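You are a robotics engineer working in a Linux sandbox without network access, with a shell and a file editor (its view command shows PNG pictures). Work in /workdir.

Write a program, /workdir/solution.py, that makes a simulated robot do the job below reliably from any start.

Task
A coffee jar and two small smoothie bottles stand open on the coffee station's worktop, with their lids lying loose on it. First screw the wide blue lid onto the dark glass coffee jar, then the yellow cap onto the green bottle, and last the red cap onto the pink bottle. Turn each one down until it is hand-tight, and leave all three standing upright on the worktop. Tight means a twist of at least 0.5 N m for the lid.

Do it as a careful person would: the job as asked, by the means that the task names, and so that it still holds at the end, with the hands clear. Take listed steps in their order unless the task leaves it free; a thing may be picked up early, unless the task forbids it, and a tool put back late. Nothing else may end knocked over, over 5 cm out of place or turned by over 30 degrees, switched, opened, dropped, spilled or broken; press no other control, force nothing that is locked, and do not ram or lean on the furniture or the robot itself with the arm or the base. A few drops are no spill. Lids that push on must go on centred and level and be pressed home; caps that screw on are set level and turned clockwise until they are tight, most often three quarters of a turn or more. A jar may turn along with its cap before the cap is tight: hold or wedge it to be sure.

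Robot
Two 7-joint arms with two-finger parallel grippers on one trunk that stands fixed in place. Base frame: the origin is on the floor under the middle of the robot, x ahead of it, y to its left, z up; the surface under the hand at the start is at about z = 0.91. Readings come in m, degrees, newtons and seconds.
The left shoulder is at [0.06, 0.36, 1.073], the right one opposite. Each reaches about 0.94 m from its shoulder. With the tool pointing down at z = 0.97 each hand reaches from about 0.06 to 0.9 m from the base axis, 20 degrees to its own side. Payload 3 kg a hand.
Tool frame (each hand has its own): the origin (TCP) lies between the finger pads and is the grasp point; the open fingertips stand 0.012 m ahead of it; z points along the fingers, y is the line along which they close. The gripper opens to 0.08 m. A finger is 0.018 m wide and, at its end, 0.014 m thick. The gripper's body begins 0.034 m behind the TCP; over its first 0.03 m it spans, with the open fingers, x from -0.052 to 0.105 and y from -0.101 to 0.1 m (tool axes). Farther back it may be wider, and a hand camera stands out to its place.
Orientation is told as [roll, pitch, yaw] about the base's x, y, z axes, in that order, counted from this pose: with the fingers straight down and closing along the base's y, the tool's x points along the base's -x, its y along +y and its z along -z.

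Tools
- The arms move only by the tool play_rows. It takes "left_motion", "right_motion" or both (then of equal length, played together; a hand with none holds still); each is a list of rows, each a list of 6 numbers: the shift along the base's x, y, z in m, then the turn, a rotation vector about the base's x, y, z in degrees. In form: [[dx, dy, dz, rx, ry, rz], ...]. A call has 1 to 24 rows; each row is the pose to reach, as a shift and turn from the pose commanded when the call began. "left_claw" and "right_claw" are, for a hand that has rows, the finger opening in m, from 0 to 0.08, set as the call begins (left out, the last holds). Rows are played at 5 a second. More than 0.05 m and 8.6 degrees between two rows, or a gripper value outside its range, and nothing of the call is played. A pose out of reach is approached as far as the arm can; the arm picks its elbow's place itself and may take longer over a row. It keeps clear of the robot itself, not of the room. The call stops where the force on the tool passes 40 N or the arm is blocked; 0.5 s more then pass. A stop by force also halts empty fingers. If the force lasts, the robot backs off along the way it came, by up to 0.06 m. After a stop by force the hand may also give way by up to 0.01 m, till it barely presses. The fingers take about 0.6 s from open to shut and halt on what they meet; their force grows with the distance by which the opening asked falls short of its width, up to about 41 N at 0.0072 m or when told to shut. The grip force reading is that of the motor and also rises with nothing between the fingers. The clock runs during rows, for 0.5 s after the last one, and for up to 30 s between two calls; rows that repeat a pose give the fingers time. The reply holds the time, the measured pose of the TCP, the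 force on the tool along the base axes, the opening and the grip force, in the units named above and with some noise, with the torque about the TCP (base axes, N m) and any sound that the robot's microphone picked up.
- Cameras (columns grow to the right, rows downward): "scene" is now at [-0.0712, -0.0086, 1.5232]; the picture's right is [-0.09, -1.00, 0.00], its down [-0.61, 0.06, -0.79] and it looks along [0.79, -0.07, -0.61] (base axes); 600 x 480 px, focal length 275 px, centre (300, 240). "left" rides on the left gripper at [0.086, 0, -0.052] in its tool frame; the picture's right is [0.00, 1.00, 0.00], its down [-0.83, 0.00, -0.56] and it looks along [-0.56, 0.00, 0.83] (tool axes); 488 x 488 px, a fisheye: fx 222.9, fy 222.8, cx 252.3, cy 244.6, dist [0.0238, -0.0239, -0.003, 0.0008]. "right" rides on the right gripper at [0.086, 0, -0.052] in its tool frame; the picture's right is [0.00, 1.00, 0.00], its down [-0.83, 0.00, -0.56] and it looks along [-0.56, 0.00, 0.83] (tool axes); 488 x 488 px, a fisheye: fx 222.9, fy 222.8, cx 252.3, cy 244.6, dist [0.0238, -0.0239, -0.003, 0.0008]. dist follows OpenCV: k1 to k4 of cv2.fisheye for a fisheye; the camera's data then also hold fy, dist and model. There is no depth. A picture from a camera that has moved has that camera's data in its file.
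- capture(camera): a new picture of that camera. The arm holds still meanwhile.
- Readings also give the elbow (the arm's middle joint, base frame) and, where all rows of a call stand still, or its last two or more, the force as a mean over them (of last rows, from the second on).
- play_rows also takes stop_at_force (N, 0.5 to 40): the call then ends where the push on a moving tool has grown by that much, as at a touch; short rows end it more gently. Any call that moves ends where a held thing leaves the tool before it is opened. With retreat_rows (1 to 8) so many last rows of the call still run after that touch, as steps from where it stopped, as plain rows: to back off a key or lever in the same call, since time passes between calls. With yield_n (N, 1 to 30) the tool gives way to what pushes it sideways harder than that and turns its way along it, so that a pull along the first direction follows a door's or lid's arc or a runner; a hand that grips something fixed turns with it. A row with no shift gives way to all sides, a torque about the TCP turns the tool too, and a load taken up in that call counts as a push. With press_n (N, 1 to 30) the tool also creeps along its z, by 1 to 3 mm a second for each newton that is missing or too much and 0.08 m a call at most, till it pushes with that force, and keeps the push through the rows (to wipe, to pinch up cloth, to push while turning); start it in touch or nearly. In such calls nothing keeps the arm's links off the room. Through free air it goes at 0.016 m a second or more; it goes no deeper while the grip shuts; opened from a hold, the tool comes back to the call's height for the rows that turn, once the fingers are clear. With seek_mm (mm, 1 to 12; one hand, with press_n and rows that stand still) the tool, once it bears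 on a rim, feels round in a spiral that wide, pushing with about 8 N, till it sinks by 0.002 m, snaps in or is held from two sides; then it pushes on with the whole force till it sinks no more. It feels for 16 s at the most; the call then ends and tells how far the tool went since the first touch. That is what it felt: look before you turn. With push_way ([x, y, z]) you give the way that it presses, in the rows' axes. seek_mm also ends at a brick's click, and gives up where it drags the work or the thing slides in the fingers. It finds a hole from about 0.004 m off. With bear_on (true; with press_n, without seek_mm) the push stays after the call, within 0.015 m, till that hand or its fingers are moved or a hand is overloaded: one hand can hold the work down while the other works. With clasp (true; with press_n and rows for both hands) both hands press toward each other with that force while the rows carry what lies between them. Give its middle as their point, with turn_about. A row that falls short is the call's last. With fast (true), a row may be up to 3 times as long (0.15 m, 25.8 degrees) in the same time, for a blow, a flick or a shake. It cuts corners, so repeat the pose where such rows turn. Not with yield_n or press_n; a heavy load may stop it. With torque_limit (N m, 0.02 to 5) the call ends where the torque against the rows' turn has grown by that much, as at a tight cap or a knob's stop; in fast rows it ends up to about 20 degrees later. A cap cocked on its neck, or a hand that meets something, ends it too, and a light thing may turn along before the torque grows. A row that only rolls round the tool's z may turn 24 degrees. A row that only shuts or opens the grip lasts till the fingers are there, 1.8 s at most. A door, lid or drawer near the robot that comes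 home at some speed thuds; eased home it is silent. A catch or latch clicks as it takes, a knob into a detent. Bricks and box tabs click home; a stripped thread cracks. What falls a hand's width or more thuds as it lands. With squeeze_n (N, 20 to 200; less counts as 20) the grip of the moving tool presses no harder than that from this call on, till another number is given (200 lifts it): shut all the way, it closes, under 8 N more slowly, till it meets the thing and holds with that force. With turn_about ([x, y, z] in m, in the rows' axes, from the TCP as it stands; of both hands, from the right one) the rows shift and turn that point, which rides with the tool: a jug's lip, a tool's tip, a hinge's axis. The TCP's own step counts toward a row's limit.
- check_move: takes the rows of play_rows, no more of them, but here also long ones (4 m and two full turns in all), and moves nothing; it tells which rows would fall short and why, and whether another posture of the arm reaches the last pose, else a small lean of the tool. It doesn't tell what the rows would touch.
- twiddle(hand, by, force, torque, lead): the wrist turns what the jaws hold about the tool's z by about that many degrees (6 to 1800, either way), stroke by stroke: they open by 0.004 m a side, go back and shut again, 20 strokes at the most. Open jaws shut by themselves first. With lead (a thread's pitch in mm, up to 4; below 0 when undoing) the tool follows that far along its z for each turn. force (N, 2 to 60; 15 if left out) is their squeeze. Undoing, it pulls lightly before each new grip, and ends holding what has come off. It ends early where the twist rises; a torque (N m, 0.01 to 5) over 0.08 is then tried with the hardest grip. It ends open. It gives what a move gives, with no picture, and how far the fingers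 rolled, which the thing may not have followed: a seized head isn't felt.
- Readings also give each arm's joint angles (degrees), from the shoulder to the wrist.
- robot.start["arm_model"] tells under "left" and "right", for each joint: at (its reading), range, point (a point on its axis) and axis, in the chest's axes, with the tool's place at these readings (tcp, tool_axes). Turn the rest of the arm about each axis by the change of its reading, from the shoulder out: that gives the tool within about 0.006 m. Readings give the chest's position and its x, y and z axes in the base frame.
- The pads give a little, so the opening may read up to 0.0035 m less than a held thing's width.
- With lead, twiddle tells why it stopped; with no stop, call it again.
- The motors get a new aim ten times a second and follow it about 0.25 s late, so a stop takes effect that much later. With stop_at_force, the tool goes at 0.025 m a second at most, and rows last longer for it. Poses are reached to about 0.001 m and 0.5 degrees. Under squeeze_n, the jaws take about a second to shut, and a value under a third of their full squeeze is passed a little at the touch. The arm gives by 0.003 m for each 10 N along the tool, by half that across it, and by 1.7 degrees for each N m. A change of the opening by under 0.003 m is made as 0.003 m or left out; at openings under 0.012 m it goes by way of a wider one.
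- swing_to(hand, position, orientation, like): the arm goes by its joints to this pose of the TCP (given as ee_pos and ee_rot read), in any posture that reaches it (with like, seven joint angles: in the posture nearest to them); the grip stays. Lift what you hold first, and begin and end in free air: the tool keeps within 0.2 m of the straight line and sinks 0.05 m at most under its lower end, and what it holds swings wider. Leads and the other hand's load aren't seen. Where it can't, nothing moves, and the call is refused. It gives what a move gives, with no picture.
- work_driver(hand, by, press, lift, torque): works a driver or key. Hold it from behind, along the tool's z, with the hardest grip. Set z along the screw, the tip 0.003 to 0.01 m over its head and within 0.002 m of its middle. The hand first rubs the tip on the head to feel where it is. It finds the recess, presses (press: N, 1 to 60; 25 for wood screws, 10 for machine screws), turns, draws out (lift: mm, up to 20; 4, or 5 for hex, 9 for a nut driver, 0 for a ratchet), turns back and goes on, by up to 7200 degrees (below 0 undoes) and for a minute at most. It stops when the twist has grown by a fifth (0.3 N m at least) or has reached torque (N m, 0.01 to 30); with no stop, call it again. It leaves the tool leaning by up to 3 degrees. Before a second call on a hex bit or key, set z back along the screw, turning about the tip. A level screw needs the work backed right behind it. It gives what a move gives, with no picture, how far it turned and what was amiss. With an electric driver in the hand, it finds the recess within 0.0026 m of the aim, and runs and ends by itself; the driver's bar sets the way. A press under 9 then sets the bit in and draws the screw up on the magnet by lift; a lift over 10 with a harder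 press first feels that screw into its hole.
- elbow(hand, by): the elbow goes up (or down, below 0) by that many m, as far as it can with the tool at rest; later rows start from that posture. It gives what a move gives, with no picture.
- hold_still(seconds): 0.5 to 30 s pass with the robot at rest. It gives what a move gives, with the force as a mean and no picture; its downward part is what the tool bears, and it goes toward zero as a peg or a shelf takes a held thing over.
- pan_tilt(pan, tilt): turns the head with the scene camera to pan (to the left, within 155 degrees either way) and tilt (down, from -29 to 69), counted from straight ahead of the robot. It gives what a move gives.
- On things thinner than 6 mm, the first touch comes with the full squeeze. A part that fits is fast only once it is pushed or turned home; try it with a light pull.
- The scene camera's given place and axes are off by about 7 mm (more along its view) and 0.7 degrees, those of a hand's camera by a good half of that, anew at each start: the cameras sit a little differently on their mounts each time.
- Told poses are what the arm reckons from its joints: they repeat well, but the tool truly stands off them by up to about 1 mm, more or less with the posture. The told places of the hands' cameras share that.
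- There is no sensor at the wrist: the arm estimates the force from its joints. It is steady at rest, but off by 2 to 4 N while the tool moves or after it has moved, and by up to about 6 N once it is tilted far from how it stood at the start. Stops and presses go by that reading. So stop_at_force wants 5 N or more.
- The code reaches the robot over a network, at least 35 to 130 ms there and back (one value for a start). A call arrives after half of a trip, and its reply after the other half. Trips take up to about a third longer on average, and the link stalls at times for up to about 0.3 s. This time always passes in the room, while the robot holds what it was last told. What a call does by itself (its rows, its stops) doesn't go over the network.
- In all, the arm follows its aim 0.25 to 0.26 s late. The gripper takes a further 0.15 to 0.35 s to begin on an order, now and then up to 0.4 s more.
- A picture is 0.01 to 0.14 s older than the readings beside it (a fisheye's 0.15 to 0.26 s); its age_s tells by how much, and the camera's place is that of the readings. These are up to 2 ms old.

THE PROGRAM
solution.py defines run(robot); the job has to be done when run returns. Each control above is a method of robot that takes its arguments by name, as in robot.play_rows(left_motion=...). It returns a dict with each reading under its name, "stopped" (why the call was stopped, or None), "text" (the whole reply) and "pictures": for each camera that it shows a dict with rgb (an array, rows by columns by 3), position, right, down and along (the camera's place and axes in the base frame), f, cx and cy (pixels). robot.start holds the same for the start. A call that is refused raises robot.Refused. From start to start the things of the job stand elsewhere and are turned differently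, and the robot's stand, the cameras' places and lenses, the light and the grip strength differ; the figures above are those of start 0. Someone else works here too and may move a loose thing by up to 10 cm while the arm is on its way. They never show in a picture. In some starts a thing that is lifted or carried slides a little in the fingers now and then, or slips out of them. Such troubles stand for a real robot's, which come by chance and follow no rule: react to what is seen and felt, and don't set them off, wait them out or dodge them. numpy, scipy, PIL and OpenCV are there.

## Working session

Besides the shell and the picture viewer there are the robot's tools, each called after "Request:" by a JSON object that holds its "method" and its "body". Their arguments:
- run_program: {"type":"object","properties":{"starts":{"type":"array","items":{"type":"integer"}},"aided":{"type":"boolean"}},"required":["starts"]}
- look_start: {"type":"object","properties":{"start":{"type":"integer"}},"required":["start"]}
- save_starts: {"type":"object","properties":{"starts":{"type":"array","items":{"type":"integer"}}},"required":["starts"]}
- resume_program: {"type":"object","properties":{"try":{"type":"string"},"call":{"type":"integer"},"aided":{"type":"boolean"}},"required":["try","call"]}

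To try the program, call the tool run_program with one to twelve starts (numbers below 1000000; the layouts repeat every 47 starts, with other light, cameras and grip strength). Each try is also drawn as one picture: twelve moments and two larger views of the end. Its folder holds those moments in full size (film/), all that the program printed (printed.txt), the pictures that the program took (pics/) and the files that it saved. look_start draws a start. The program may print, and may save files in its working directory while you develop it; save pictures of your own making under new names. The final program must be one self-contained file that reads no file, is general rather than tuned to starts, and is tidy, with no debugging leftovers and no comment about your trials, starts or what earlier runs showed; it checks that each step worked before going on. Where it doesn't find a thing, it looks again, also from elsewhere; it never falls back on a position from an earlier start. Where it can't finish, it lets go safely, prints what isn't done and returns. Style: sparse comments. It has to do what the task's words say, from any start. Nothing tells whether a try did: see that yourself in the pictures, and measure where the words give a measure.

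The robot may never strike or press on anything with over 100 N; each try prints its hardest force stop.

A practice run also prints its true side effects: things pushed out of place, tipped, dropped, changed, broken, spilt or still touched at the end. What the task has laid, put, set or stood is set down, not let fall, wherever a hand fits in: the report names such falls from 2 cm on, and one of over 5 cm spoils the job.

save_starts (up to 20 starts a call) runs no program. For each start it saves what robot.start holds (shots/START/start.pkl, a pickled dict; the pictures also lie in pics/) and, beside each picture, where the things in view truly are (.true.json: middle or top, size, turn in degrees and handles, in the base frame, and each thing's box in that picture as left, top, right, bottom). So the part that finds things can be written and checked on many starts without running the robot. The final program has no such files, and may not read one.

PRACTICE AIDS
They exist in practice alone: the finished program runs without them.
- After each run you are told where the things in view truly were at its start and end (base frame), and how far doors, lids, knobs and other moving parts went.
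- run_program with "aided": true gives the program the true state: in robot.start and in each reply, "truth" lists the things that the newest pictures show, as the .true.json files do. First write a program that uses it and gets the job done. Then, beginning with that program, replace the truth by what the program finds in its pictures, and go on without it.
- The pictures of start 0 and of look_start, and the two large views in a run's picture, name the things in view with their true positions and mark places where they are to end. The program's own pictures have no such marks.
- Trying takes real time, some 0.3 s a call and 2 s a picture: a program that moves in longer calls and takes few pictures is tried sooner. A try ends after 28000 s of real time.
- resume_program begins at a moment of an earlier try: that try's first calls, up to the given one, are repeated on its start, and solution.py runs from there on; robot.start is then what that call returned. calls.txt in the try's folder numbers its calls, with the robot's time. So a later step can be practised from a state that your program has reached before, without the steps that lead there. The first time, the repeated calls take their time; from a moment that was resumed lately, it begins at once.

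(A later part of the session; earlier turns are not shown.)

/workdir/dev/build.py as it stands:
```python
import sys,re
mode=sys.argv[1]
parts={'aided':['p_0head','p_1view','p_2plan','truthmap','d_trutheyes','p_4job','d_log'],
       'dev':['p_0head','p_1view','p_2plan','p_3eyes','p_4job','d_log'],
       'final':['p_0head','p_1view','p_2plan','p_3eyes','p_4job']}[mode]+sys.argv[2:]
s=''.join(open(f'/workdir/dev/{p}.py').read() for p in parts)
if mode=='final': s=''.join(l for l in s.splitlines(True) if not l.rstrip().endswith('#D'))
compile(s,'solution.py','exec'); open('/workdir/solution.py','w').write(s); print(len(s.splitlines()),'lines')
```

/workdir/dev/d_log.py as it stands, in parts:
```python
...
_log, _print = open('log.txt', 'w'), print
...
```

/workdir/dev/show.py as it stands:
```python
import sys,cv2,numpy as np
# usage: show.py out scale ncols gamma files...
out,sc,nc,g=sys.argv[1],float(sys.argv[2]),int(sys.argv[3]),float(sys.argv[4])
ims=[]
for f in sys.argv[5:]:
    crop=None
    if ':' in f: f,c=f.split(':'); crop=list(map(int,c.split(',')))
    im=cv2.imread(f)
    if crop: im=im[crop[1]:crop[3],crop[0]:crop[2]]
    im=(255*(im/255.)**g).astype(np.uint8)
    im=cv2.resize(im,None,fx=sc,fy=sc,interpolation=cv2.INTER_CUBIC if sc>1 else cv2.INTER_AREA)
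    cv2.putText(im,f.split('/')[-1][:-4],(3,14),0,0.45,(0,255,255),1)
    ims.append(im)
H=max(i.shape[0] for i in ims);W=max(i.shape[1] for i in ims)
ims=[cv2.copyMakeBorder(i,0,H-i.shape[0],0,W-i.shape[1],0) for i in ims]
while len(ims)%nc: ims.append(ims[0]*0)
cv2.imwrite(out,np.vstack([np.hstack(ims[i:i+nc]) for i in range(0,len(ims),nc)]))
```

```bash
cd /workdir; cut -c1-210 runs/020_start3/log.txt | grep -v "^-[0-9].*carried p" | head -90
```

```text
   plan coffee jar 184 ('green bottle', array([0.704, 0.028]))
  22 l gre took p[662 -2.1 1056.3] F[-0.3 0.1 0] w34.8/33 s[0 0.1 -72.3] y-34 t0
   plan coffee jar 19 None
  49 r cof took p[735.9 -150.1 1062.9] F[2 0.9 1.4] w58.6/33 c[-0.9 0.1 -70.9] y80 t0
-0.1   51 r cof carried DRAG None p[728.5 -139.5 1072.9] F[1.8 -0.5 0.2] w58.1/27 c[-0.5 0.5 -80.9] y79 t0
  52 r cof carried p[735.3 -145.4 1074.2] F[-0.3 5.5 6.6] w58.4/33 c[-4.3 3.4 -81.2] y79 t3
   plan coffee jar 19 None
SETBACK coffee jar MOVED [0.7359 -0.1501] [0.728 -0.14]
   plan coffee jar 18 None
  79 r cof took p[727.9 -140.1 1061.2] F[0.4 -1.2 -0.3] w58.4/33 c[0.1 0.1 -69.2] y78 t0
   plan coffee jar -18 None
 122 r cof centre p[575.8 -7.9 1063.5] F[-0.5 0.4 3.2] w58.3/33 
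 132 r cof centre p[577.7 -5.8 1063.4] F[1.6 -1.6 2.2] w58.3/32 
 134 r cof centred p[577.3 -5.6 1061.7] F[0.7 -1.7 -0.1] w80.0/0 c[-1.3 -1.4 -70.7] y78 t0
 154 r blu took p[589.4 -220 928.3] F[1.1 -0.5 0] w65.3/19 l[0.6 0 -5.3] y90 t0
 158 r blu over p[576.6 -5.3 1118.8] F[0.9 -0.3 -1.6] w65.3/19 c[-0.6 -1.7 -127.8] y78 t0 l[0.4 0.3 -4.8] y90 t0
 166 r cof hop [0 0] -0.0 p[575.4 -6 1091.3] F[1 0.5 -1.3] w65.3/20 c[0.6 -1 -100.3] y78 t0 l[0.6 0 -5.3] y90 t0
 171 r cof hop [1.4 0] -0.1 p[577.5 -6.4 1091.2] F[0.2 -0.2 0.8] w65.3/20 c[-1.5 -0.6 -100.2] y78 t0 l[0.5 0.4 -5.2] y90 t1
 175 r cof hop [-1.4 0] -0.2 p[575.3 -5.8 1091.1] F[0.7 1.5 -0.3] w65.3/19 c[0.7 -1.2 -100.1] y78 t0 l[0.7 -0.2 -5.1] y90 t0
 178 r cof hop [2.8 0] 0.1 p[578.6 -6.1 1091.4] F[0.1 0.4 0] w65.3/20 c[-2.6 -0.9 -100.4] y78 t0 l[0.4 0.1 -5.4] y90 t0
 184 r cof hop [-2.8 0] -0.0 p[573.8 -5.8 1091.3] F[-0.5 0.4 0.1] w65.3/20 c[2.2 -1.2 -100.3] y78 t0 l[0.2 -0.2 -5.3] y90 t0
 190 r cof hop [0.7 1.26] 0.1 p[576.9 -4.6 1091.4] F[0.3 -0.3 -0.9] w65.3/19 c[-0.9 -2.4 -100.4] y78 t0 l[0.1 0.6 -5.4] y90 t0
 198 r cof hop [0.7 -1.26] -18.5 p[577.2 -7.4 1072.8] F[0.7 0.8 -0.3] w65.3/20 c[2.8 -0.6 -81.8] y78 t0 l[1.8 0.4 -4.8] y89 t3
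 225 l cof holds p[568.5 -5.8 972.4] F[-5.1 -4.1 -3.6] w72.1/33 c[11.5 -0.2 18.6] y78 t0 l[11.5 -0.2 93.6] y88 t0
9:0.03 18:0.00 27:0.09 36:0.08 45:0.07 54:0.07 63:0.18 72:0.17 81:0.06 90:0.20  252 r blu stroke drop 0.18 p[577 -4.3 1072.1] F[0.1 -0.9 -0.9] w79.8/0 
99:0.01 108:0.04 117:0.06 126:0.00 135:0.24 138:0.21 141:0.15 150:0.25 153:0.16 162:0.13 171:0.14 180:0.08  275 r blu stroke drop 0.03 p[578.3 -4.9 1071.7] F[0.8 2.3 -2.5] w79.6/0 
189:0.02 198:0.00 207:-0.02 216:0.09 225:0.03 234:0.00 243:0.01 252:0.23 255:0.23 258:0.37 261:0.41 264:0.46 267:0.56 270:0.57  300 r blu stroke drop 0.59 p[577.9 -4.3 1070.3] F[0.6 -1.6 0.5] w79.9/0 
279:0.89  312 r blu stroke drop 0.79 p[578.9 -5.7 1071.2] F[1.3 -0.8 -0.2] w79.8/0 
 312 r blu tight 279 0.89 p[578.9 -5.7 1071.2] F[1.3 -0.8 -0.2] w79.8/0 c[-0.9 -0.3 -79.2] y75 t0 l[-0.9 -0.3 -8.2] y175 t0
 330 l cof done p[450 449.7 1250.3] F[-0.9 -0.3 -0.1] w80.0/0 
   plan green bottle 179 ('coffee jar', array([0.752, -0.084]))
 347 r cof took p[575.9 -6 1069] F[2 0.5 2.1] w64.9/33 c[2.1 0 -77] y75 t0 l[2.1 0 -5] y175 t0
   plan green bottle 14 None
 398 l gre took p[703.1 27.2 1056.3] F[-1.3 0.5 0] w34.8/33 s[0.9 -0.2 -72.3] y-34 t0
   plan green bottle -16 None
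 432 l gre centre p[576.3 31.8 1056.7] F[-0.3 0.8 2.8] w34.4/33 
 444 l gre centre p[576.6 31.3 1055.8] F[-1 -0.6 -1.7] w34.4/33 
 446 l gre centred p[576.6 31.4 1055.8] F[-1.2 -0.3 -0.6] w62.4/0 s[1.4 -0.4 -71.8] y-39 t0
 466 l yel took p[580.6 -88.9 923.3] F[-1.5 0 -0.7] w39.8/20 l[-0.6 -1.1 -5.3] y90 t0
 470 l yel over p[576 32 1119.1] F[-1 -0.7 -1.4] w39.8/20 s[2 -1 -135.1] y-39 t0 l[-1 -1 -6.1] y30 t0
 479 l gre hop [0 0] -0.1 p[576.3 32 1071.2] F[-1.4 0.6 0.1] w39.8/20 s[1.7 -1 -87.2] y-39 t0 l[-0.3 -1 -6.2] y30 t1
 485 l gre hop [1.4 0] -0.0 p[577.9 31.7 1071.3] F[0.1 -0.7 -0.4] w39.8/20 s[0.1 -0.7 -87.3] y-39 t0 l[-0.9 -0.7 -6.3] y30 t1
 491 l gre hop [-1.4 0] -0.1 p[575.5 31.3 1071.2] F[-1 -0.1 0.3] w39.8/20 s[2.5 -0.3 -87.2] y-39 t0 l[-0.5 -0.3 -6.2] y30 t1
 496 l gre hop [2.8 0] -8.2 p[579.4 32 1063.1] F[-0.2 -0.4 3.7] w39.8/20 s[-0.4 -1 -79.1] y-39 t0 l[-0.4 -1 -6.1] y30 t0
 522 r gre holds p[574.3 31.4 972] F[2.5 1.1 0.3] w53.0/33 s[5.7 0.6 12] y-39 t0 l[5.7 0.6 85] y30 t0
9:0.05 18:0.08 27:0.08 36:0.08 45:0.16 54:0.17 63:0.27 66:0.27 69:0.33 72:0.24 75:0.32 78:0.31 81:0.30 84:0.39 87:0.34 90:0.30  556 l yel stroke drop 0.12 p[577.4 34.2 1059.8] F[-0.4 -0.6 -0.2] w67.9/0 
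99:0.09 108:0.15 117:0.16 126:0.16 135:0.30 138:0.33 141:0.31 144:0.28 147:0.09 156:0.17 165:0.41 168:0.39 171:0.35 174:0.32 177:0.36 180:0.29  583 l yel stroke drop 0.07 p[577.9 33.4 1059.8] F[-0.7 -0.3 -1.2] 
189:-0.24 198:-0.13 207:-0.23 216:-0.27 225:-0.19 234:-0.17 243:-0.17 252:-0.06 261:0.21 264:0.16 273:0.27  604 l yel stroke drop 0.59 p[579 33.2 1059.5] F[-1.3 0.2 0.1] w67.9/0 
282:0.52 285:0.88  617 l yel stroke drop 0.79 p[578.3 33.9 1058.7] F[0.3 -0.3 -0.8] w67.4/0 
 617 l yel tight 285 0.88 p[578.3 33.9 1058.7] F[0.3 -0.3 -0.8] w67.4/0 s[1.7 -1.9 -74.7] y-45 t1 l[0.7 -1.9 -4.7] y114 t1
 636 r gre done p[449.6 -450.2 1250.2] F[2.2 -1.1 -0.4] w80.0/0 
   plan pink bottle 186 ('green bottle', array([0.676, -0.18]))
 655 r gre took p[581.1 33 1058.2] F[0.3 -1.2 -2.1] w39.9/32 s[0.9 0 -74.2] y-45 t0 l[0.9 0 -4.2] y114 t1
-0.8 -0.2  658 r gre carried DRAG None p[576 11.7 1063.8] F[2.4 -2.1 -2.1] w39.9/33 s[1 -0.7 -73.8] y-45 t1 l[1 0.3 -3.8] y114 t1
 659 r gre carried p[576 19.9 1064] F[1.5 -1.8 -1.4] w39.9/33 s[1 0.1 -73] y-45 t1 l[1 0.1 -3] y114 t1
   plan pink bottle 185 ('green bottle', array([0.676, -0.18]))
 676 r gre took p[576.6 18.9 1057.8] F[-0.7 0.8 -1.4] w39.9/32 s[-0.6 0.1 -73.8] y-45 t0 l[-0.6 0.1 -3.8] y114 t0
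-2.1 -0.6 -0.7 -1.1 -1.0 -1.7 -1.3 -0.4 -0.7 -2.6 -2.5 -1.6 -0.7 -1.4 -3.2 -1.5 -0.4 -1.8 -0.5 -1.3 -1.9 -2.1 -1.1 0.0  702 r gre carried DRAG None p[668 -172 1063.6] F[-0.8 -0.4 -1.4] w39.9/33 s[0 1 -73.6] y-4
 704 r gre carried p[659.7 -163.2 1063.9] F[-0.3 -2.6 -3.3] w39.9/33 s[0.3 0.2 -73.9] y-45 t0 l[-0.7 0.2 -3.9] y114 t0
   plan pink bottle 17 None
 724 l pin took p[720.5 131.6 1056.2] F[-0.6 1.2 -0.4] w34.3/32 s[0.5 0.4 -72.2] y79 t0
-2.8 -2.0 1.7  728 l pin carried DRAG None p[704.2 104.5 1062.9] F[-0.4 2.1 1.4] w34.1/32 s[1.8 2.5 -77.9] y78 t3
 729 l pin carried p[707.8 111.2 1062] F[-2.8 -1.9 1.9] w33.7/31 s[0.2 -0.2 -78] y76 t0
   plan pink bottle 15 None
 746 l pin took p[706.7 111.3 1056.6] F[-1.1 1.1 -0.2] w33.7/34 s[0.3 -0.3 -72.6] y75 t0
   plan pink bottle -20 None
 786 l pin centre p[623.1 -48.3 1056.2] F[-1.4 -0.8 -0.1] w33.7/34 
 798 l pin centre p[623.7 -47.2 1056.1] F[-0.2 0 0.5] w33.7/33 
 800 l pin centred p[623.7 -47.2 1056.1] F[0.3 -0.2 0] w61.7/0 s[-0.7 -0.8 -72.1] y75 t0
 820 l red took p[580.4 100.1 923.9] F[-0.8 0.3 -0.4] w40.1/20 l[-0.4 -0.1 -5.9] y90 t0
 824 l red over p[622.4 -46.8 1119.3] F[-1 -0.1 0.5] w39.7/18 s[0.6 -1.2 -135.3] y75 t0 l[-0.4 -0.2 -7.3] y100 t1
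 831 l pin hop [0 0] 0.5 p[622.6 -46.9 1072.4] F[-0.5 0.2 0.1] w39.7/19 s[0.4 -1.1 -88.4] y75 t0 l[-0.6 -1.1 -7.4] y100 t0
 836 l pin hop [1.4 0] -8.1 p[623.8 -47 1063.8] F[-0.8 0.4 4] w39.7/18 s[-0.8 0 -79.8] y75 t0 l[-0.8 0 -6.8] y100 t0
 865 r pin holds p[620.3 -46.4 972.4] F[2.8 1.3 2.5] w52.2/33 s[2.7 0.4 11.6] y75 t0 l[2.7 0.4 84.6] y100 t0
9:-0.01 18:-0.07 27:-0.14 36:-0.18 45:-0.12 54:-0.06 63:-0.07 72:-0.16 81:-0.16 90:-0.02  892 l red stroke drop 0.07 p[623.1 -44.7 1059.9] F[-1.5 -0.8 -0.4] w67.5/0 
99:0.02 108:0.02 117:0.02 126:-0.01 135:0.09 144:0.14 153:0.06 162:0.02 171:0.01 180:-0.02  913 l red stroke drop 0.05 p[623.7 -44.9 1058.7] F[-1.5 -0.3 -0.8] w67.9/0 
189:0.01 198:0.02 207:0.05 216:0.03 225:0.01 234:0.06 243:0.05 252:0.35 255:0.50 258:0.52 261:0.63 264:0.73 267:0.83  934 l red stroke drop 0.67 p[623.5 -44.4 1056.5] F[-1.6 -0.2 0.3] w67.7/0 
 934 l red tight 267 0.83 p[623.5 -44.4 1056.5] F[-1.6 -0.2 0.3] w67.7/0 s[0.5 -1.6 -72.5] y75 t0 l[-0.5 -1.6 -2.5] y-163 t0
 956 r pin done p[450.2 -450.1 1249.1] F[0.3 0 0.1] w80.0/0 
```

View /workdir/runs/020_start3/film.png

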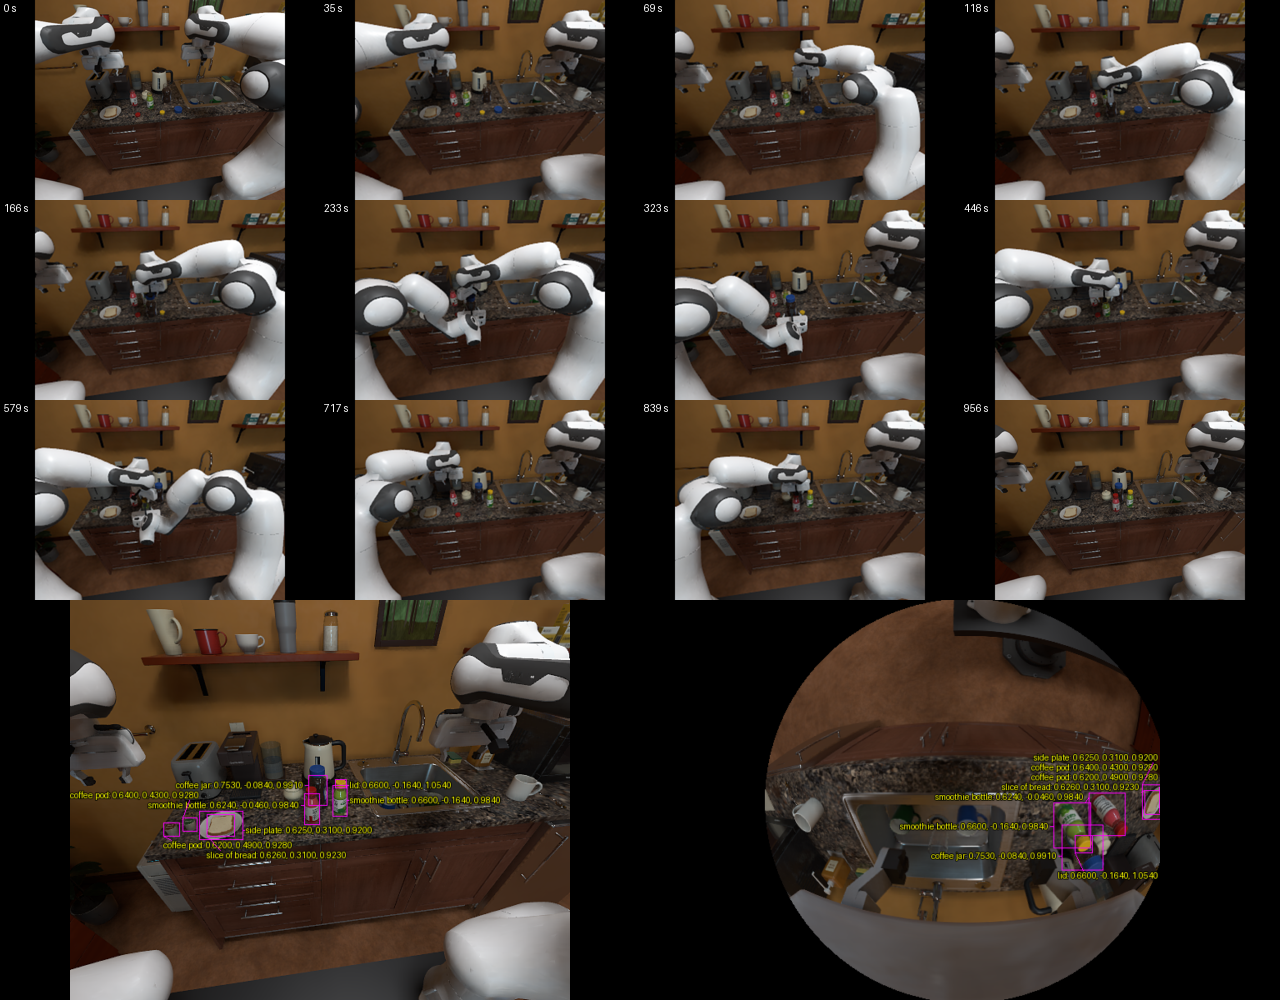

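```bash
cd /workdir; cut -c1-190 runs/020_start25/log.txt | head -32 | tail -22; echo; grep -n -B22 -A8 "SETBACK" runs/020_start30/log.txt | cut -c1-190
```

```text
   plan coffee jar -19 None
 136 r cof centre p[628.6 40 1062.9] F[0 -2 -0.1] w59.7/37 
 148 r cof centre p[629.2 41.2 1061.5] F[-1.6 -1.4 -1.4] w59.7/37 
 149 r cof centred p[628.7 41 1062.4] F[1.8 -1.6 0.5] w79.6/0 c[-1.7 -2 -71.4] y57 t0
 169 r blu took p[639.5 -170.2 929.1] F[1.8 -1.2 0.4] w65.1/22 l[0.5 -0.8 -6.1] y90 t0
SETBACK the right hand was stopped on its way: stopped in row 4 (right hand): the held thing left the tool; the commanded pose is now the measured one
   plan coffee jar -19 None
 212 r cof centre p[627 39.7 1062.7] F[0.1 0.5 1.3] w59.7/36 
 224 r cof centre p[625.1 38.5 1061.7] F[-0.7 -0.3 -1.5] w59.7/37 
 226 r cof centred p[625.1 38.5 1061.7] F[-0.6 -0.6 -1.5] w79.6/0 c[3.9 2.5 -70.7] y57 t0
SETBACK blue lid MOVED [0.6394 -0.17] [0.633 -0.158]
   plan coffee jar -19 None
 252 r cof centre p[629.7 41.2 1062.1] F[-0.4 -0.2 -6.8] w59.7/37 
 265 r cof centre p[627.9 40.1 1061.7] F[-0.7 0.3 -1.4] w59.7/37 
 267 r cof centred p[628 40.1 1061.8] F[-0.4 -0.2 -1.4] w79.6/0 c[2 -0.1 -70.8] y57 t0
SETBACK blue lid MOVED [0.6394 -0.17] [0.633 -0.158]
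   plan coffee jar -11 None
 292 r cof centre p[629.8 40 1061.7] F[-0.4 -1.7 -1.6] w59.7/37 
 302 r cof centre p[629.4 38.5 1062] F[-1 -1.2 -1.3] w59.7/37 
 304 r cof centred p[629.3 39.1 1062] F[-0.6 0 -0.7] w79.6/0 c[1.7 -0.1 -71] y57 t0
SETBACK blue lid MOVED [0.6394 -0.17] [0.633 -0.158]
   plan coffee jar -11 None

28--4.8 -4.1 -4.1 -3.3 -3.3 -4.2 -3.6 -3.9 -3.3 -3.5 -4.4 -3.5 -4.4 -3.8  373 l gre carried p[575.9 80.3 1062.1] F[0.2 2.2 -3.6] w34.2/44 s[1.1 0.7 -72.1] y-132 t1
29-   plan green bottle -16 None
30- 394 l gre centre p[575.8 80.2 1056.4] F[-2.5 0.7 -0.6] w34.2/44 
31- 406 l gre centre p[576.7 80.1 1056.7] F[-1.8 -1.2 1.6] w34.2/44 
32- 408 l gre centred p[576.7 80.3 1055.4] F[-1.6 -1.3 -0.1] w61.9/0 s[1.3 1.7 -71.4] y-132 t0
33- 430 l yel took p[581 -40 923.8] F[-1.1 0.5 -1.7] w39.6/21 l[0 -1 -5.8] y90 t0
34- 435 l yel over p[575.6 81.4 1119.1] F[-1.1 0.2 -0.4] w39.6/22 s[2.4 0.6 -135.1] y-132 t0 l[-0.6 -0.4 -6.1] y30 t0
35- 445 l gre hop [0 0] 0.0 p[576.2 80.7 1071.8] F[0.3 -0.3 0] w39.6/21 s[1.8 1.3 -87.8] y-132 t0 l[-1.2 0.3 -5.8] y30 t0
36- 451 l gre hop [1.4 0] 0.1 p[578.1 80.8 1071.9] F[-0.8 0.3 -0.5] w39.6/22 s[-0.1 1.2 -87.9] y-132 t0 l[-1.1 0.2 -5.9] y30 t0
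37- 457 l gre hop [-1.4 0] -0.2 p[574.7 80.9 1071.6] F[0.3 0.1 -0.3] w39.6/21 s[3.3 1.1 -87.6] y-132 t0 l[-0.7 0.1 -5.6] y30 t0
38- 463 l gre hop [2.8 0] 0.1 p[578.7 80.5 1071.9] F[-0.2 0.2 -0.7] w39.6/21 s[-0.7 1.5 -87.9] y-132 t0 l[-0.7 -0.5 -5.9] y30 t0
39- 469 l gre hop [-2.8 0] 0.0 p[572.9 80.7 1071.8] F[-0.1 1.1 -1.4] w39.6/22 s[5.1 1.3 -87.8] y-132 t0 l[-0.9 0.3 -5.8] y30 t0
40- 475 l gre hop [0.7 1.26] -0.1 p[577.4 81.6 1071.7] F[-2.4 1.1 -1.1] w39.6/21 s[0.6 0.4 -87.7] y-132 t0 l[-0.4 0.4 -5.7] y30 t0
41- 480 l gre hop [0.7 -1.26] -0.1 p[576.6 78.9 1071.7] F[-1.3 0.7 -0.9] w39.6/21 s[1.4 3.1 -87.7] y-132 t0 l[-0.6 0.1 -5.7] y30 t0
42- 483 l gre hop [-0.7 1.26] -0.2 p[575.5 81.9 1071.6] F[-0.3 1.1 -0.1] w39.6/21 s[2.5 0.1 -87.6] y-132 t0 l[-0.5 -0.9 -5.6] y30 t0
43- 487 l gre hop [-0.7 -1.26] -0.2 p[575.3 79.4 1071.6] F[0 0.4 0.5] w39.6/22 s[2.7 2.6 -87.6] y-132 t0 l[-0.3 -0.4 -5.6] y30 t0
44- 493 l gre hop [4.2 0] -0.2 p[579.8 80.6 1071.6] F[-0.3 0.8 0.3] w39.6/22 s[-1.8 1.4 -87.6] y-132 t0 l[-0.8 -0.6 -5.6] y30 t0
45- 499 l gre hop [-4.2 0] -0.1 p[571.4 80.6 1071.7] F[-0.8 0.2 -1.1] w39.6/22 s[6.6 1.4 -87.7] y-132 t0 l[-0.4 -0.6 -5.7] y30 t0
46- 505 l gre hop [2.1 1.26] -0.3 p[578.2 81.6 1071.5] F[-0.5 0.7 0.4] w39.6/21 s[-0.2 0.4 -87.5] y-132 t0 l[-1.2 0.4 -5.5] y30 t0
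47- 511 l gre hop [2.1 -1.26] -0.2 p[578.5 79.7 1071.6] F[-1.5 0.3 0.2] w39.6/22 s[-0.5 2.3 -87.6] y-132 t0 l[-0.5 0.3 -5.6] y30 t0
48- 517 l gre hop [-2.1 1.26] -0.2 p[574.2 82.4 1071.6] F[-2.2 0.6 -1.6] w39.6/21 s[3.8 -0.4 -87.6] y-132 t0 l[-1.2 -0.4 -5.6] y30 t0
49- 524 l gre hop [-2.1 -1.26] -0.1 p[573.4 79.8 1071.7] F[-1.3 1.2 -1.3] w39.6/22 s[4.6 2.2 -87.7] y-132 t0 l[-0.4 0.2 -5.7] y29 t0
50:SETBACK the yellow cap did not go onto the green bottle
51-   plan green bottle -16 None
52- 567 l gre centre p[577.9 81.6 1056.6] F[0.2 1.4 -2] w33.8/44 
53- 579 l gre centre p[577.8 83.4 1057.1] F[-1.4 0.1 3.4] w33.8/44 
54- 581 l gre centred p[578 83.5 1055.1] F[-0.8 0.4 -0.1] w61.9/0 s[-1 -2.5 -71.1] y-133 t0
55- 603 l yel took p[580.6 -40.4 924] F[-1.1 -1.1 -1.7] w39.6/21 l[0.4 0.4 -6] y87 t0
56- 608 l yel over p[578.2 83.3 1119.1] F[-0.7 0.7 -1.2] w39.6/22 s[-1.2 -2.3 -135.1] y-133 t0 l[0.8 -0.3 -7.1] y27 t0
57- 614 l gre hop [0 0] 0.0 p[577.9 83.4 1072] F[-0.2 0 -0.2] w39.6/21 s[-0.9 -2.4 -88] y-133 t0 l[0.1 -0.4 -6] y27 t0
58- 620 l gre hop [1.4 0] -0.3 p[579.5 82.9 1071.7] F[-0.7 0.2 -0.1] w39.6/21 s[-2.5 -1.9 -87.7] y-133 t0 l[0.5 0.1 -5.7] y27 t0
```

```bash
cd /workdir; grep -n -B6 -A4 "SETBACK" runs/020_start1/log.txt | cut -c1-190 | head -30; tail -32 runs/020_start1/calls.txt | cut -c1-200 | head -14
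```

```text
41--4.0 -4.5 -5.2 -4.4 -1.3  406 r gre carried p[676.1 -20.7 1062.4] F[2.2 1.9 -0.9] w33.7/31 s[4.9 -1.3 -78.4] y-135 t1
42-   plan green bottle -16 None
43- 425 r gre centre p[675.8 -20.2 1055.8] F[-0.3 1.4 -3.4] w33.8/31 
44- 437 r gre centre p[680.7 -23 1055.9] F[-0.9 0.3 -2] w33.7/31 
45- 439 r gre centred p[680.8 -22.8 1056.4] F[-0.9 0.2 0.1] w61.7/0 s[-6.8 0.8 -72.4] y-135 t0
46- 459 r yel took p[681.3 -139.1 923.9] F[0.1 -0.3 -1] w39.8/21 l[-1.3 -0.9 -5.9] y90 t0
47:SETBACK the right hand was stopped on its way: stopped in row 8 (right hand): the held thing left the tool; the commanded pose is now the measured one
48-   plan green bottle -15 None
49:SETBACK the right hand was stopped on its way: the arm fell short
50-   plan green bottle -15 None
51- 516 r gre centre p[673.8 -21.9 1056.7] F[0.6 0.5 2.4] w33.7/31 
52- 528 r gre centre p[673.1 -21.9 1057] F[-0.8 2.8 -4.3] w33.8/31 
53- 530 r gre centred p[672.8 -21.8 1056.2] F[-1.1 2.5 -1.4] w61.9/0 s[1.2 -0.2 -72.2] y-135 t0
54:SETBACK yellow cap MOVED [0.6809 -0.1399] [0.697 -0.073]
55-   plan green bottle -15 None
56:SETBACK the right hand was stopped on its way: the arm fell short
57-   plan green bottle -15 None
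58:SETBACK the right hand was stopped on its way: the arm fell short
59-   plan green bottle -15 None
60:SETBACK the right hand was stopped on its way: the arm fell short
61:SETBACK the right hand was stopped on its way: the arm fell short
62:SETBACK the right hand was stopped on its way: the arm fell short
63-   plan green bottle -15 None
64:SETBACK the right hand was stopped on its way: the arm fell short
65:SETBACK the right hand was stopped on its way: the arm fell short
66:SETBACK the right hand was stopped on its way: the arm fell short
67:SETBACK the right hand was stopped on its way: the arm fell short
68-Not done: the yellow cap on the green bottle, the red cap on the pink bottle
376 514.1 s play_rows
377 515.5 s play_rows
378 517.5 s play_rows
379 520.4 s play_rows
380 521.2 s play_rows
381 522.0 s play_rows
382 522.8 s play_rows
383 523.5 s play_rows
384 526.3 s play_rows
385 527.8 s play_rows
386 530.5 s play_rows
387 530.6 s capture
388 535.2 s play_rows
389 535.3 s capture
```

```bash
cd /workdir; ls runs/020_start1 runs/020_start1/pics | head -80 | tr '\n' ' '; echo; awk '$2>455 && $2<500' runs/020_start1/calls.txt | tr '\n' ';'; echo;  awk '$2>165 && $2<185' runs/020_start25/calls.txt | tr '\n' ';'; ls runs/020_start25/pics | tr '\n' ' '
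```

```text
runs/020_start1: calls.txt film film.png log.txt pics printed.txt solution.py  runs/020_start1/pics: 000_left.json 000_left.png 000_right.json 000_right.png 000_scene.json 000_scene.png 004_scene.json 004_scene.png 005_right.json 005_right.png 008_right.json 008_right.png 012_right.json 012_right.png 021_right.json 021_right.png 046_right.json 046_right.png 052_right.json 052_right.png 061_right.json 061_right.png 067_right.json 067_right.png 069_right.json 069_right.png 075_right.json 075_right.png 084_right.json 084_right.png 088_right.json 088_right.png 090_right.json 090_right.png 095_right.json 095_right.png 104_right.json 104_right.png 125_right.json 125_right.png 130_right.json 130_right.png 149_right.json 149_right.png 152_right.json 152_right.png 155_right.json 155_right.png 164_right.json 164_right.png 167_right.json 167_right.png 175_right.json 175_right.png 183_right.json 183_right.png 190_right.json 190_right.png 198_right.json 198_right.png 203_right.json 203_right.png 211_right.json 211_right.png 218_right.json 218_right.png 223_right.json 223_right.png 230_right.json 230_right.png 
352 455.5 s play_rows;353 456.2 s play_rows;354 458.8 s play_rows;355 458.9 s capture;356 460.9 s play_rows;357 462.8 s play_rows;358 467.9 s play_rows;359 472.9 s play_rows;360 478.2 s play_rows;361 480.2 s play_rows;362 483.2 s play_rows;363 485.9 s play_rows;364 486.0 s capture;365 491.6 s play_rows;366 496.3 s play_rows;367 496.4 s capture;
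117 165.3 s play_rows;118 166.1 s play_rows;119 166.9 s play_rows;120 169.3 s play_rows;121 169.4 s capture;122 170.8 s play_rows;123 173.2 s play_rows;124 178.2 s play_rows;125 183.0 s play_rows;000_left.json 000_left.png 000_right.json 000_right.png 000_scene.json 000_scene.png 004_scene.json 004_scene.png 005_right.json 005_right.png 008_left.json 008_left.png 013_left.json 013_left.png 016_left.json 016_left.png 018_left.json 018_left.png 024_left.json 024_left.png 033_left.json 033_left.png 055_left.json 055_left.png 063_right.json 063_right.png 072_right.json 072_right.png 105_right.json 105_right.png 110_right.json 110_right.png 131_right.json 131_right.png 133_right.json 133_right.png 137_right.json 137_right.png 146_right.json 146_right.png 156_scene.json 156_scene.png 158_right.json 158_right.png 178_right.json 178_right.png 181_right.json 181_right.png 183_scene.json 183_scene.png 185_right.json 185_right.png 205_right.json 205_right.png 207_right.json 207_right.png 210_scene.json 210_scene.png 212_right.json 212_right.png 228_right.json 228_right.png 231_right.json 231_right.png 233_scene.json 233_scene.png 235_right.json 235_right.png 250_right.json 250_right.png 252_right.json 252_right.png 255_scene.json 255_scene.png 257_right.json 257_right.png 276_right.json 276_right.png 278_right.json 278_right.png 281_scene.json 281_scene.png 283_right.json 283_right.png 302_right.json 302_right.png 304_right.json 304_right.png 306_scene.json 306_scene.png 308_right.json 308_right.png 327_right.json 327_right.png 329_right.json 329_right.png 331_scene.json 331_scene.png 333_right.json 333_right.png 352_right.json 352_right.png 354_right.json 354_right.png 356_scene.json 356_scene.png 359_scene.json 359_scene.png 362_scene.json 362_scene.png 364_right.json 364_right.png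 383_right.json 383_right.png 385_right.json 385_right.png 
```

```bash
cd /workdir; cat > dev/x3.py <<'E'


def run(robot):
    rd = dict(robot.start)
    for k in ('left', 'right'): _print(k, rd[k + '_ee_pos'], rd[k + '_ee_rot'], rd[k + '_joint angles'], rd[k + '_gripper_width'], rd[k+'_elbow'])
    _print(np.array(rd['arm_model']['right']['range']).T)
    for t in robot.capture(camera='right')['truth'] + robot.capture(camera='scene')['truth']:
        if t['name'] == 'lid': _print({k: v for k, v in t.items() if k in ('centre', 'tilt', 'size', 'upside_down')})
E
python dev/build.py aided x3
```

```text
874 lines
```

Request:
{"method": "resume_program", "body": {"try": "020_start1", "call": 366, "aided": true}}

```text
start 1: the program ran to its end; ended at 496 s after 2 calls; force stops 0; side effects: none; picture: runs/021_start1/film.png
truly, at the start (base frame, m): coffee jar middle [0.833, -0.283, 0.991], turned 28.0 degrees; smoothie bottle middle [0.719, -0.06, 0.984], turned -137.0 degrees; smoothie bottle middle [0.787, 0.03, 0.984], turned 14.0 degrees; lid middle [0.69, -0.27, 0.923], turned 90.0 degrees; lid middle [0.68, -0.14, 0.917], turned 90.0 degrees; lid middle [0.68, 0.05, 0.917], turned 90.0 degrees
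truly, at the end (base frame, m): coffee jar middle [0.777, -0.3, 0.991], turned 25.0 degrees; smoothie bottle middle [0.674, -0.022, 0.984], turned -135.0 degrees; smoothie bottle middle [0.787, 0.03, 0.984], turned 14.0 degrees; lid middle [0.777, -0.3, 1.063], turned 178.0 degrees; coffee pod middle [0.72, 0.44, 0.928], turned -90.0 degrees; coffee pod middle [0.74, 0.38, 0.928], turned -90.0 degrees
truly, parts that move: kettle switch turns from 0 (shut) to 14 (open) degrees: 0 at the start, 0 to 0 on the way, 0 at the end; kettle lid turns from 0 (shut) to 82 (open) degrees: -0 at the start, -0 to -0 on the way, -0 at the end; tap spout turns from 0 (shut) to 60 (open) degrees: 0 at the start, 0 to 0 on the way, 0 at the end; pod coffee brewer lid turns from 0 (shut) to 100 (open) degrees: -0 at the start, -0 to -0 on the way, -0 at the end; top coffee station drawer slides from 0 (shut) to 475 (open) mm: 0 at the start, 0 to 0 on the way, 0 at the end
left [0.4502, 0.4498, 1.2498] [0.1, 0.1, 0.1] [8.2, -29.1, -15.7, 120.1, -7.7, 88.3, -5.2] 0.0801 [-0.0198, 0.394, 1.3881]
right [0.4494, -0.451, 1.2493] [0.2, 0.2, 0.2] [2.8, -28.6, -12.0, 120.2, -5.5, 88.1, -7.8] 0.0622 [-0.0188, -0.381, 1.389]
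[[-164 -99 -164 6 -164 -33 -209]
 [164 99 164 174 164 179 119]]
{'centre': [0.777, -0.3, 1.063], 'size': [0.066, 0.065, 0.026], 'tilt': 0}
{'centre': [0.777, -0.3, 1.063], 'size': [0.066, 0.065, 0.026], 'tilt': 0}
```

```bash
cd /workdir; python dev/show.py dev/m.png 1 3 0.7 runs/020_start25/pics/131_right.png runs/020_start25/pics/181_right.png  runs/020_start1/pics/387_right.png
```

```text
[ WARN:0@0.062] global loadsave.cpp:275 findDecoder imread_('runs/020_start1/pics/387_right.png'): can't open/read file: check file path/integrity
Traceback (most recent call last):
  File "/workdir/dev/show.py", line 10, in <module>
    im=(255*(im/255.)**g).astype(np.uint8)
             ~~^~~~~
TypeError: unsupported operand type(s) for /: 'NoneType' and 'float'
```

View /workdir/dev/m.png

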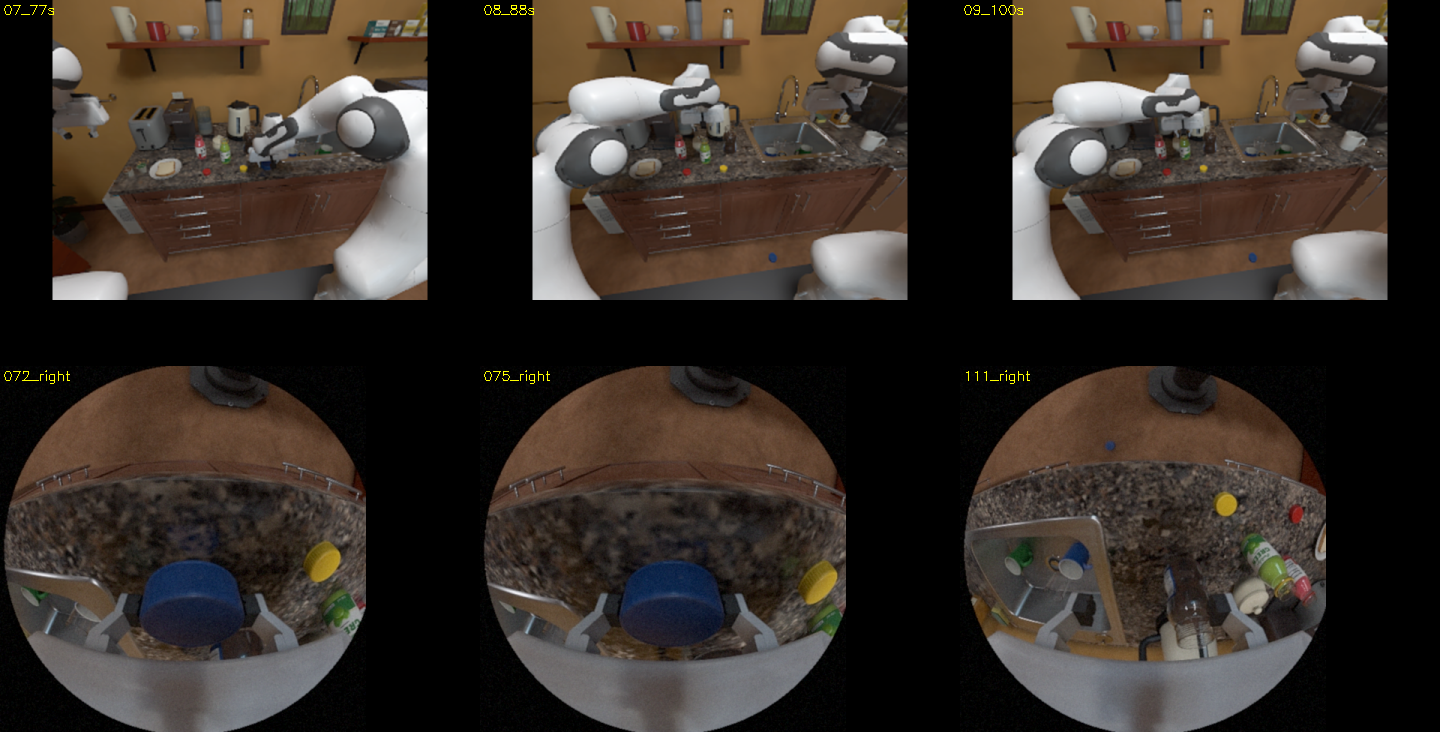

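```bash
cd /workdir; ls runs/020_start1/pics | grep png | tail -14 | tr '\n' ' '; python dev/show.py dev/m.png 1 3 0.7 runs/020_start25/pics/156_scene.png runs/020_start25/pics/181_right.png  $(ls runs/020_start1/pics/*right.png | tail -3 | head -1); cat runs/020_start1/printed.txt | head -5
```

```text
365_right.png 384_right.png 386_right.png 390_right.png 398_right.png 408_scene.png 411_scene.png 413_right.png 432_right.png 434_right.png 436_scene.png 439_scene.png 442_scene.png 447_scene.png SETBACK the right hand was stopped on its way: stopped in row 8 (right hand): the held thing left the tool; the commanded pose is now the measured one
SETBACK the right hand was stopped on its way: the arm fell short
SETBACK yellow cap MOVED [0.6809 -0.1399] [0.697 -0.073]
SETBACK the right hand was stopped on its way: the arm fell short
SETBACK the right hand was stopped on its way: the arm fell short
```

View /workdir/dev/m.png

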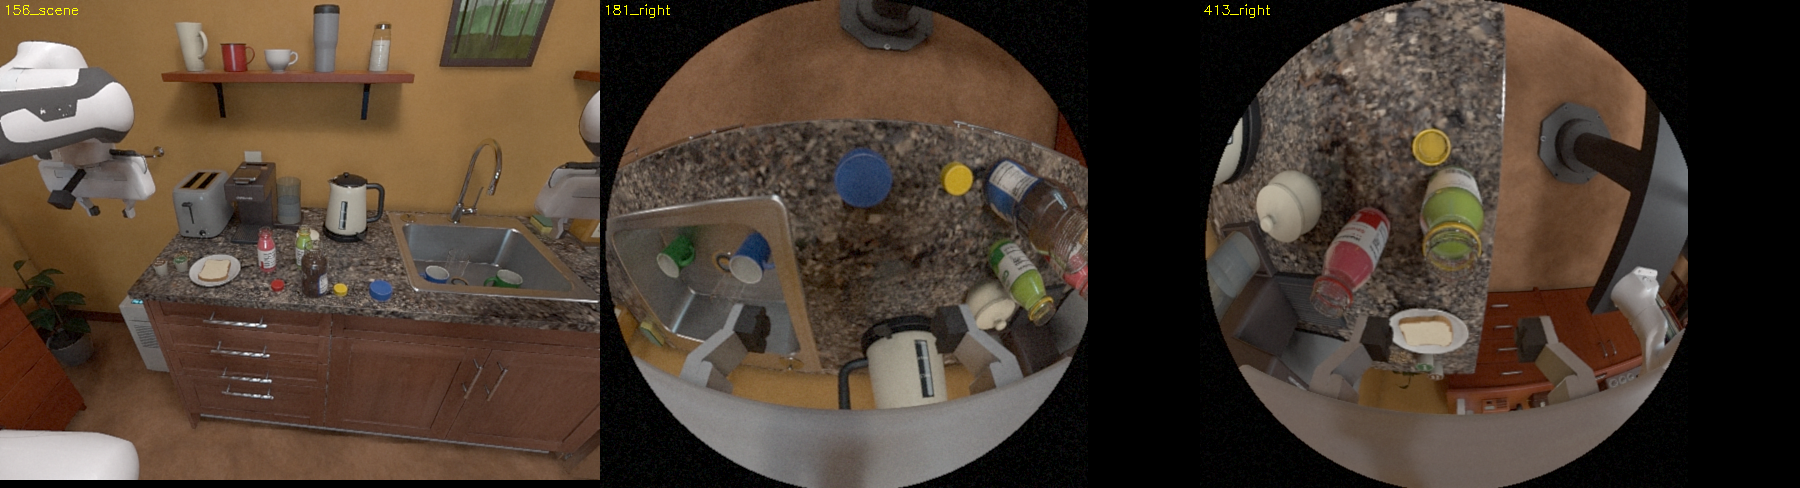

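Request:
{"method": "resume_program", "body": {"try": "020_start1", "call": 365, "aided": true}}

```text
start 1: the program ran to its end; ended at 492 s after 2 calls; force stops 0; side effects: none; picture: runs/022_start1/film.png
truly, at the start (base frame, m): coffee jar middle [0.833, -0.283, 0.991], turned 28.0 degrees; smoothie bottle middle [0.719, -0.06, 0.984], turned -137.0 degrees; smoothie bottle middle [0.787, 0.03, 0.984], turned 14.0 degrees; lid middle [0.69, -0.27, 0.923], turned 90.0 degrees; lid middle [0.68, -0.14, 0.917], turned 90.0 degrees; lid middle [0.68, 0.05, 0.917], turned 90.0 degrees
truly, at the end (base frame, m): coffee jar middle [0.777, -0.3, 0.991], turned 25.0 degrees; smoothie bottle middle [0.674, -0.022, 0.984], turned -135.0 degrees; smoothie bottle middle [0.787, 0.03, 0.984], turned 14.0 degrees; lid middle [0.68, 0.05, 0.917], turned 90.0 degrees; lid middle [0.697, -0.073, 0.917], turned -111.0 degrees; lid middle [0.777, -0.3, 1.063], turned 178.0 degrees; sugar bowl lid middle [0.885, -0.025, 0.986], turned 90.0 degrees; sugar bowl middle [0.885, -0.025, 0.942], turned 90.0 degrees; pod coffee brewer lid middle [0.966, 0.195, 1.156], turned to -0.0 degrees (shut 0.0, open 100.0); kettle lid middle [1.037, -0.165, 1.125], turned to -0.0 degrees (shut 0.0, open 82.0); coffee pod middle [0.72, 0.44, 0.928], turned -90.0 degrees; slice of bread middle [0.726, 0.26, 0.923]; coffee pod middle [0.74, 0.38, 0.928], turned -90.0 degrees; side plate middle [0.725, 0.26, 0.92], turned 90.0 degrees; pod coffee brewer brew button middle [1.066, 0.155, 1.147], slid to -0.0 (shut 0.0, open 0.003); kettle switch middle [0.939, -0.217, 0.948], turned to 0.0 degrees (shut 0.0, open 14.0)
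truly, parts that move: kettle switch turns from 0 (shut) to 14 (open) degrees: 0 at the start, 0 to 0 on the way, 0 at the end; kettle lid turns from 0 (shut) to 82 (open) degrees: -0 at the start, -0 to -0 on the way, -0 at the end; tap spout turns from 0 (shut) to 60 (open) degrees: 0 at the start, 0 to 0 on the way, 0 at the end; pod coffee brewer lid turns from 0 (shut) to 100 (open) degrees: -0 at the start, -0 to -0 on the way, -0 at the end; top coffee station drawer slides from 0 (shut) to 475 (open) mm: 0 at the start, 0 to 0 on the way, 0 at the end; pod coffee brewer brew button slides from 0 (shut) to 3 (open) mm: -0 at the start, -0 to -0 on the way, -0 at the end
left [0.45, 0.4503, 1.2498] [0.1, 0.1, 0.2] [8.2, -29.2, -15.8, 120.1, -7.7, 88.3, -5.3] 0.0801 [-0.021, 0.3939, 1.3879]
right [0.6719, -0.0262, 1.2504] [-0.3, 0.1, 89.0] [26.2, 42.5, 7.4, 28.0, -5.6, 109.4, -59.2] 0.0622 [0.301, -0.2289, 1.251]
[[-164 -99 -164 6 -164 -33 -209]
 [164 99 164 174 164 179 119]]
{'centre': [0.68, 0.05, 0.917], 'size': [0.041, 0.041, 0.015], 'tilt': 0}
{'centre': [0.697, -0.073, 0.917], 'size': [0.041, 0.041, 0.015], 'tilt': 180}
{'centre': [0.777, -0.3, 1.063], 'size': [0.066, 0.065, 0.026], 'tilt': 0}
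{'centre': [0.68, 0.05, 0.917], 'size': [0.041, 0.041, 0.015], 'tilt': 0}
{'centre': [0.697, -0.073, 0.917], 'size': [0.041, 0.041, 0.015], 'tilt': 180}
{'centre': [0.777, -0.3, 1.063], 'size': [0.066, 0.065, 0.026], 'tilt': 0}
```

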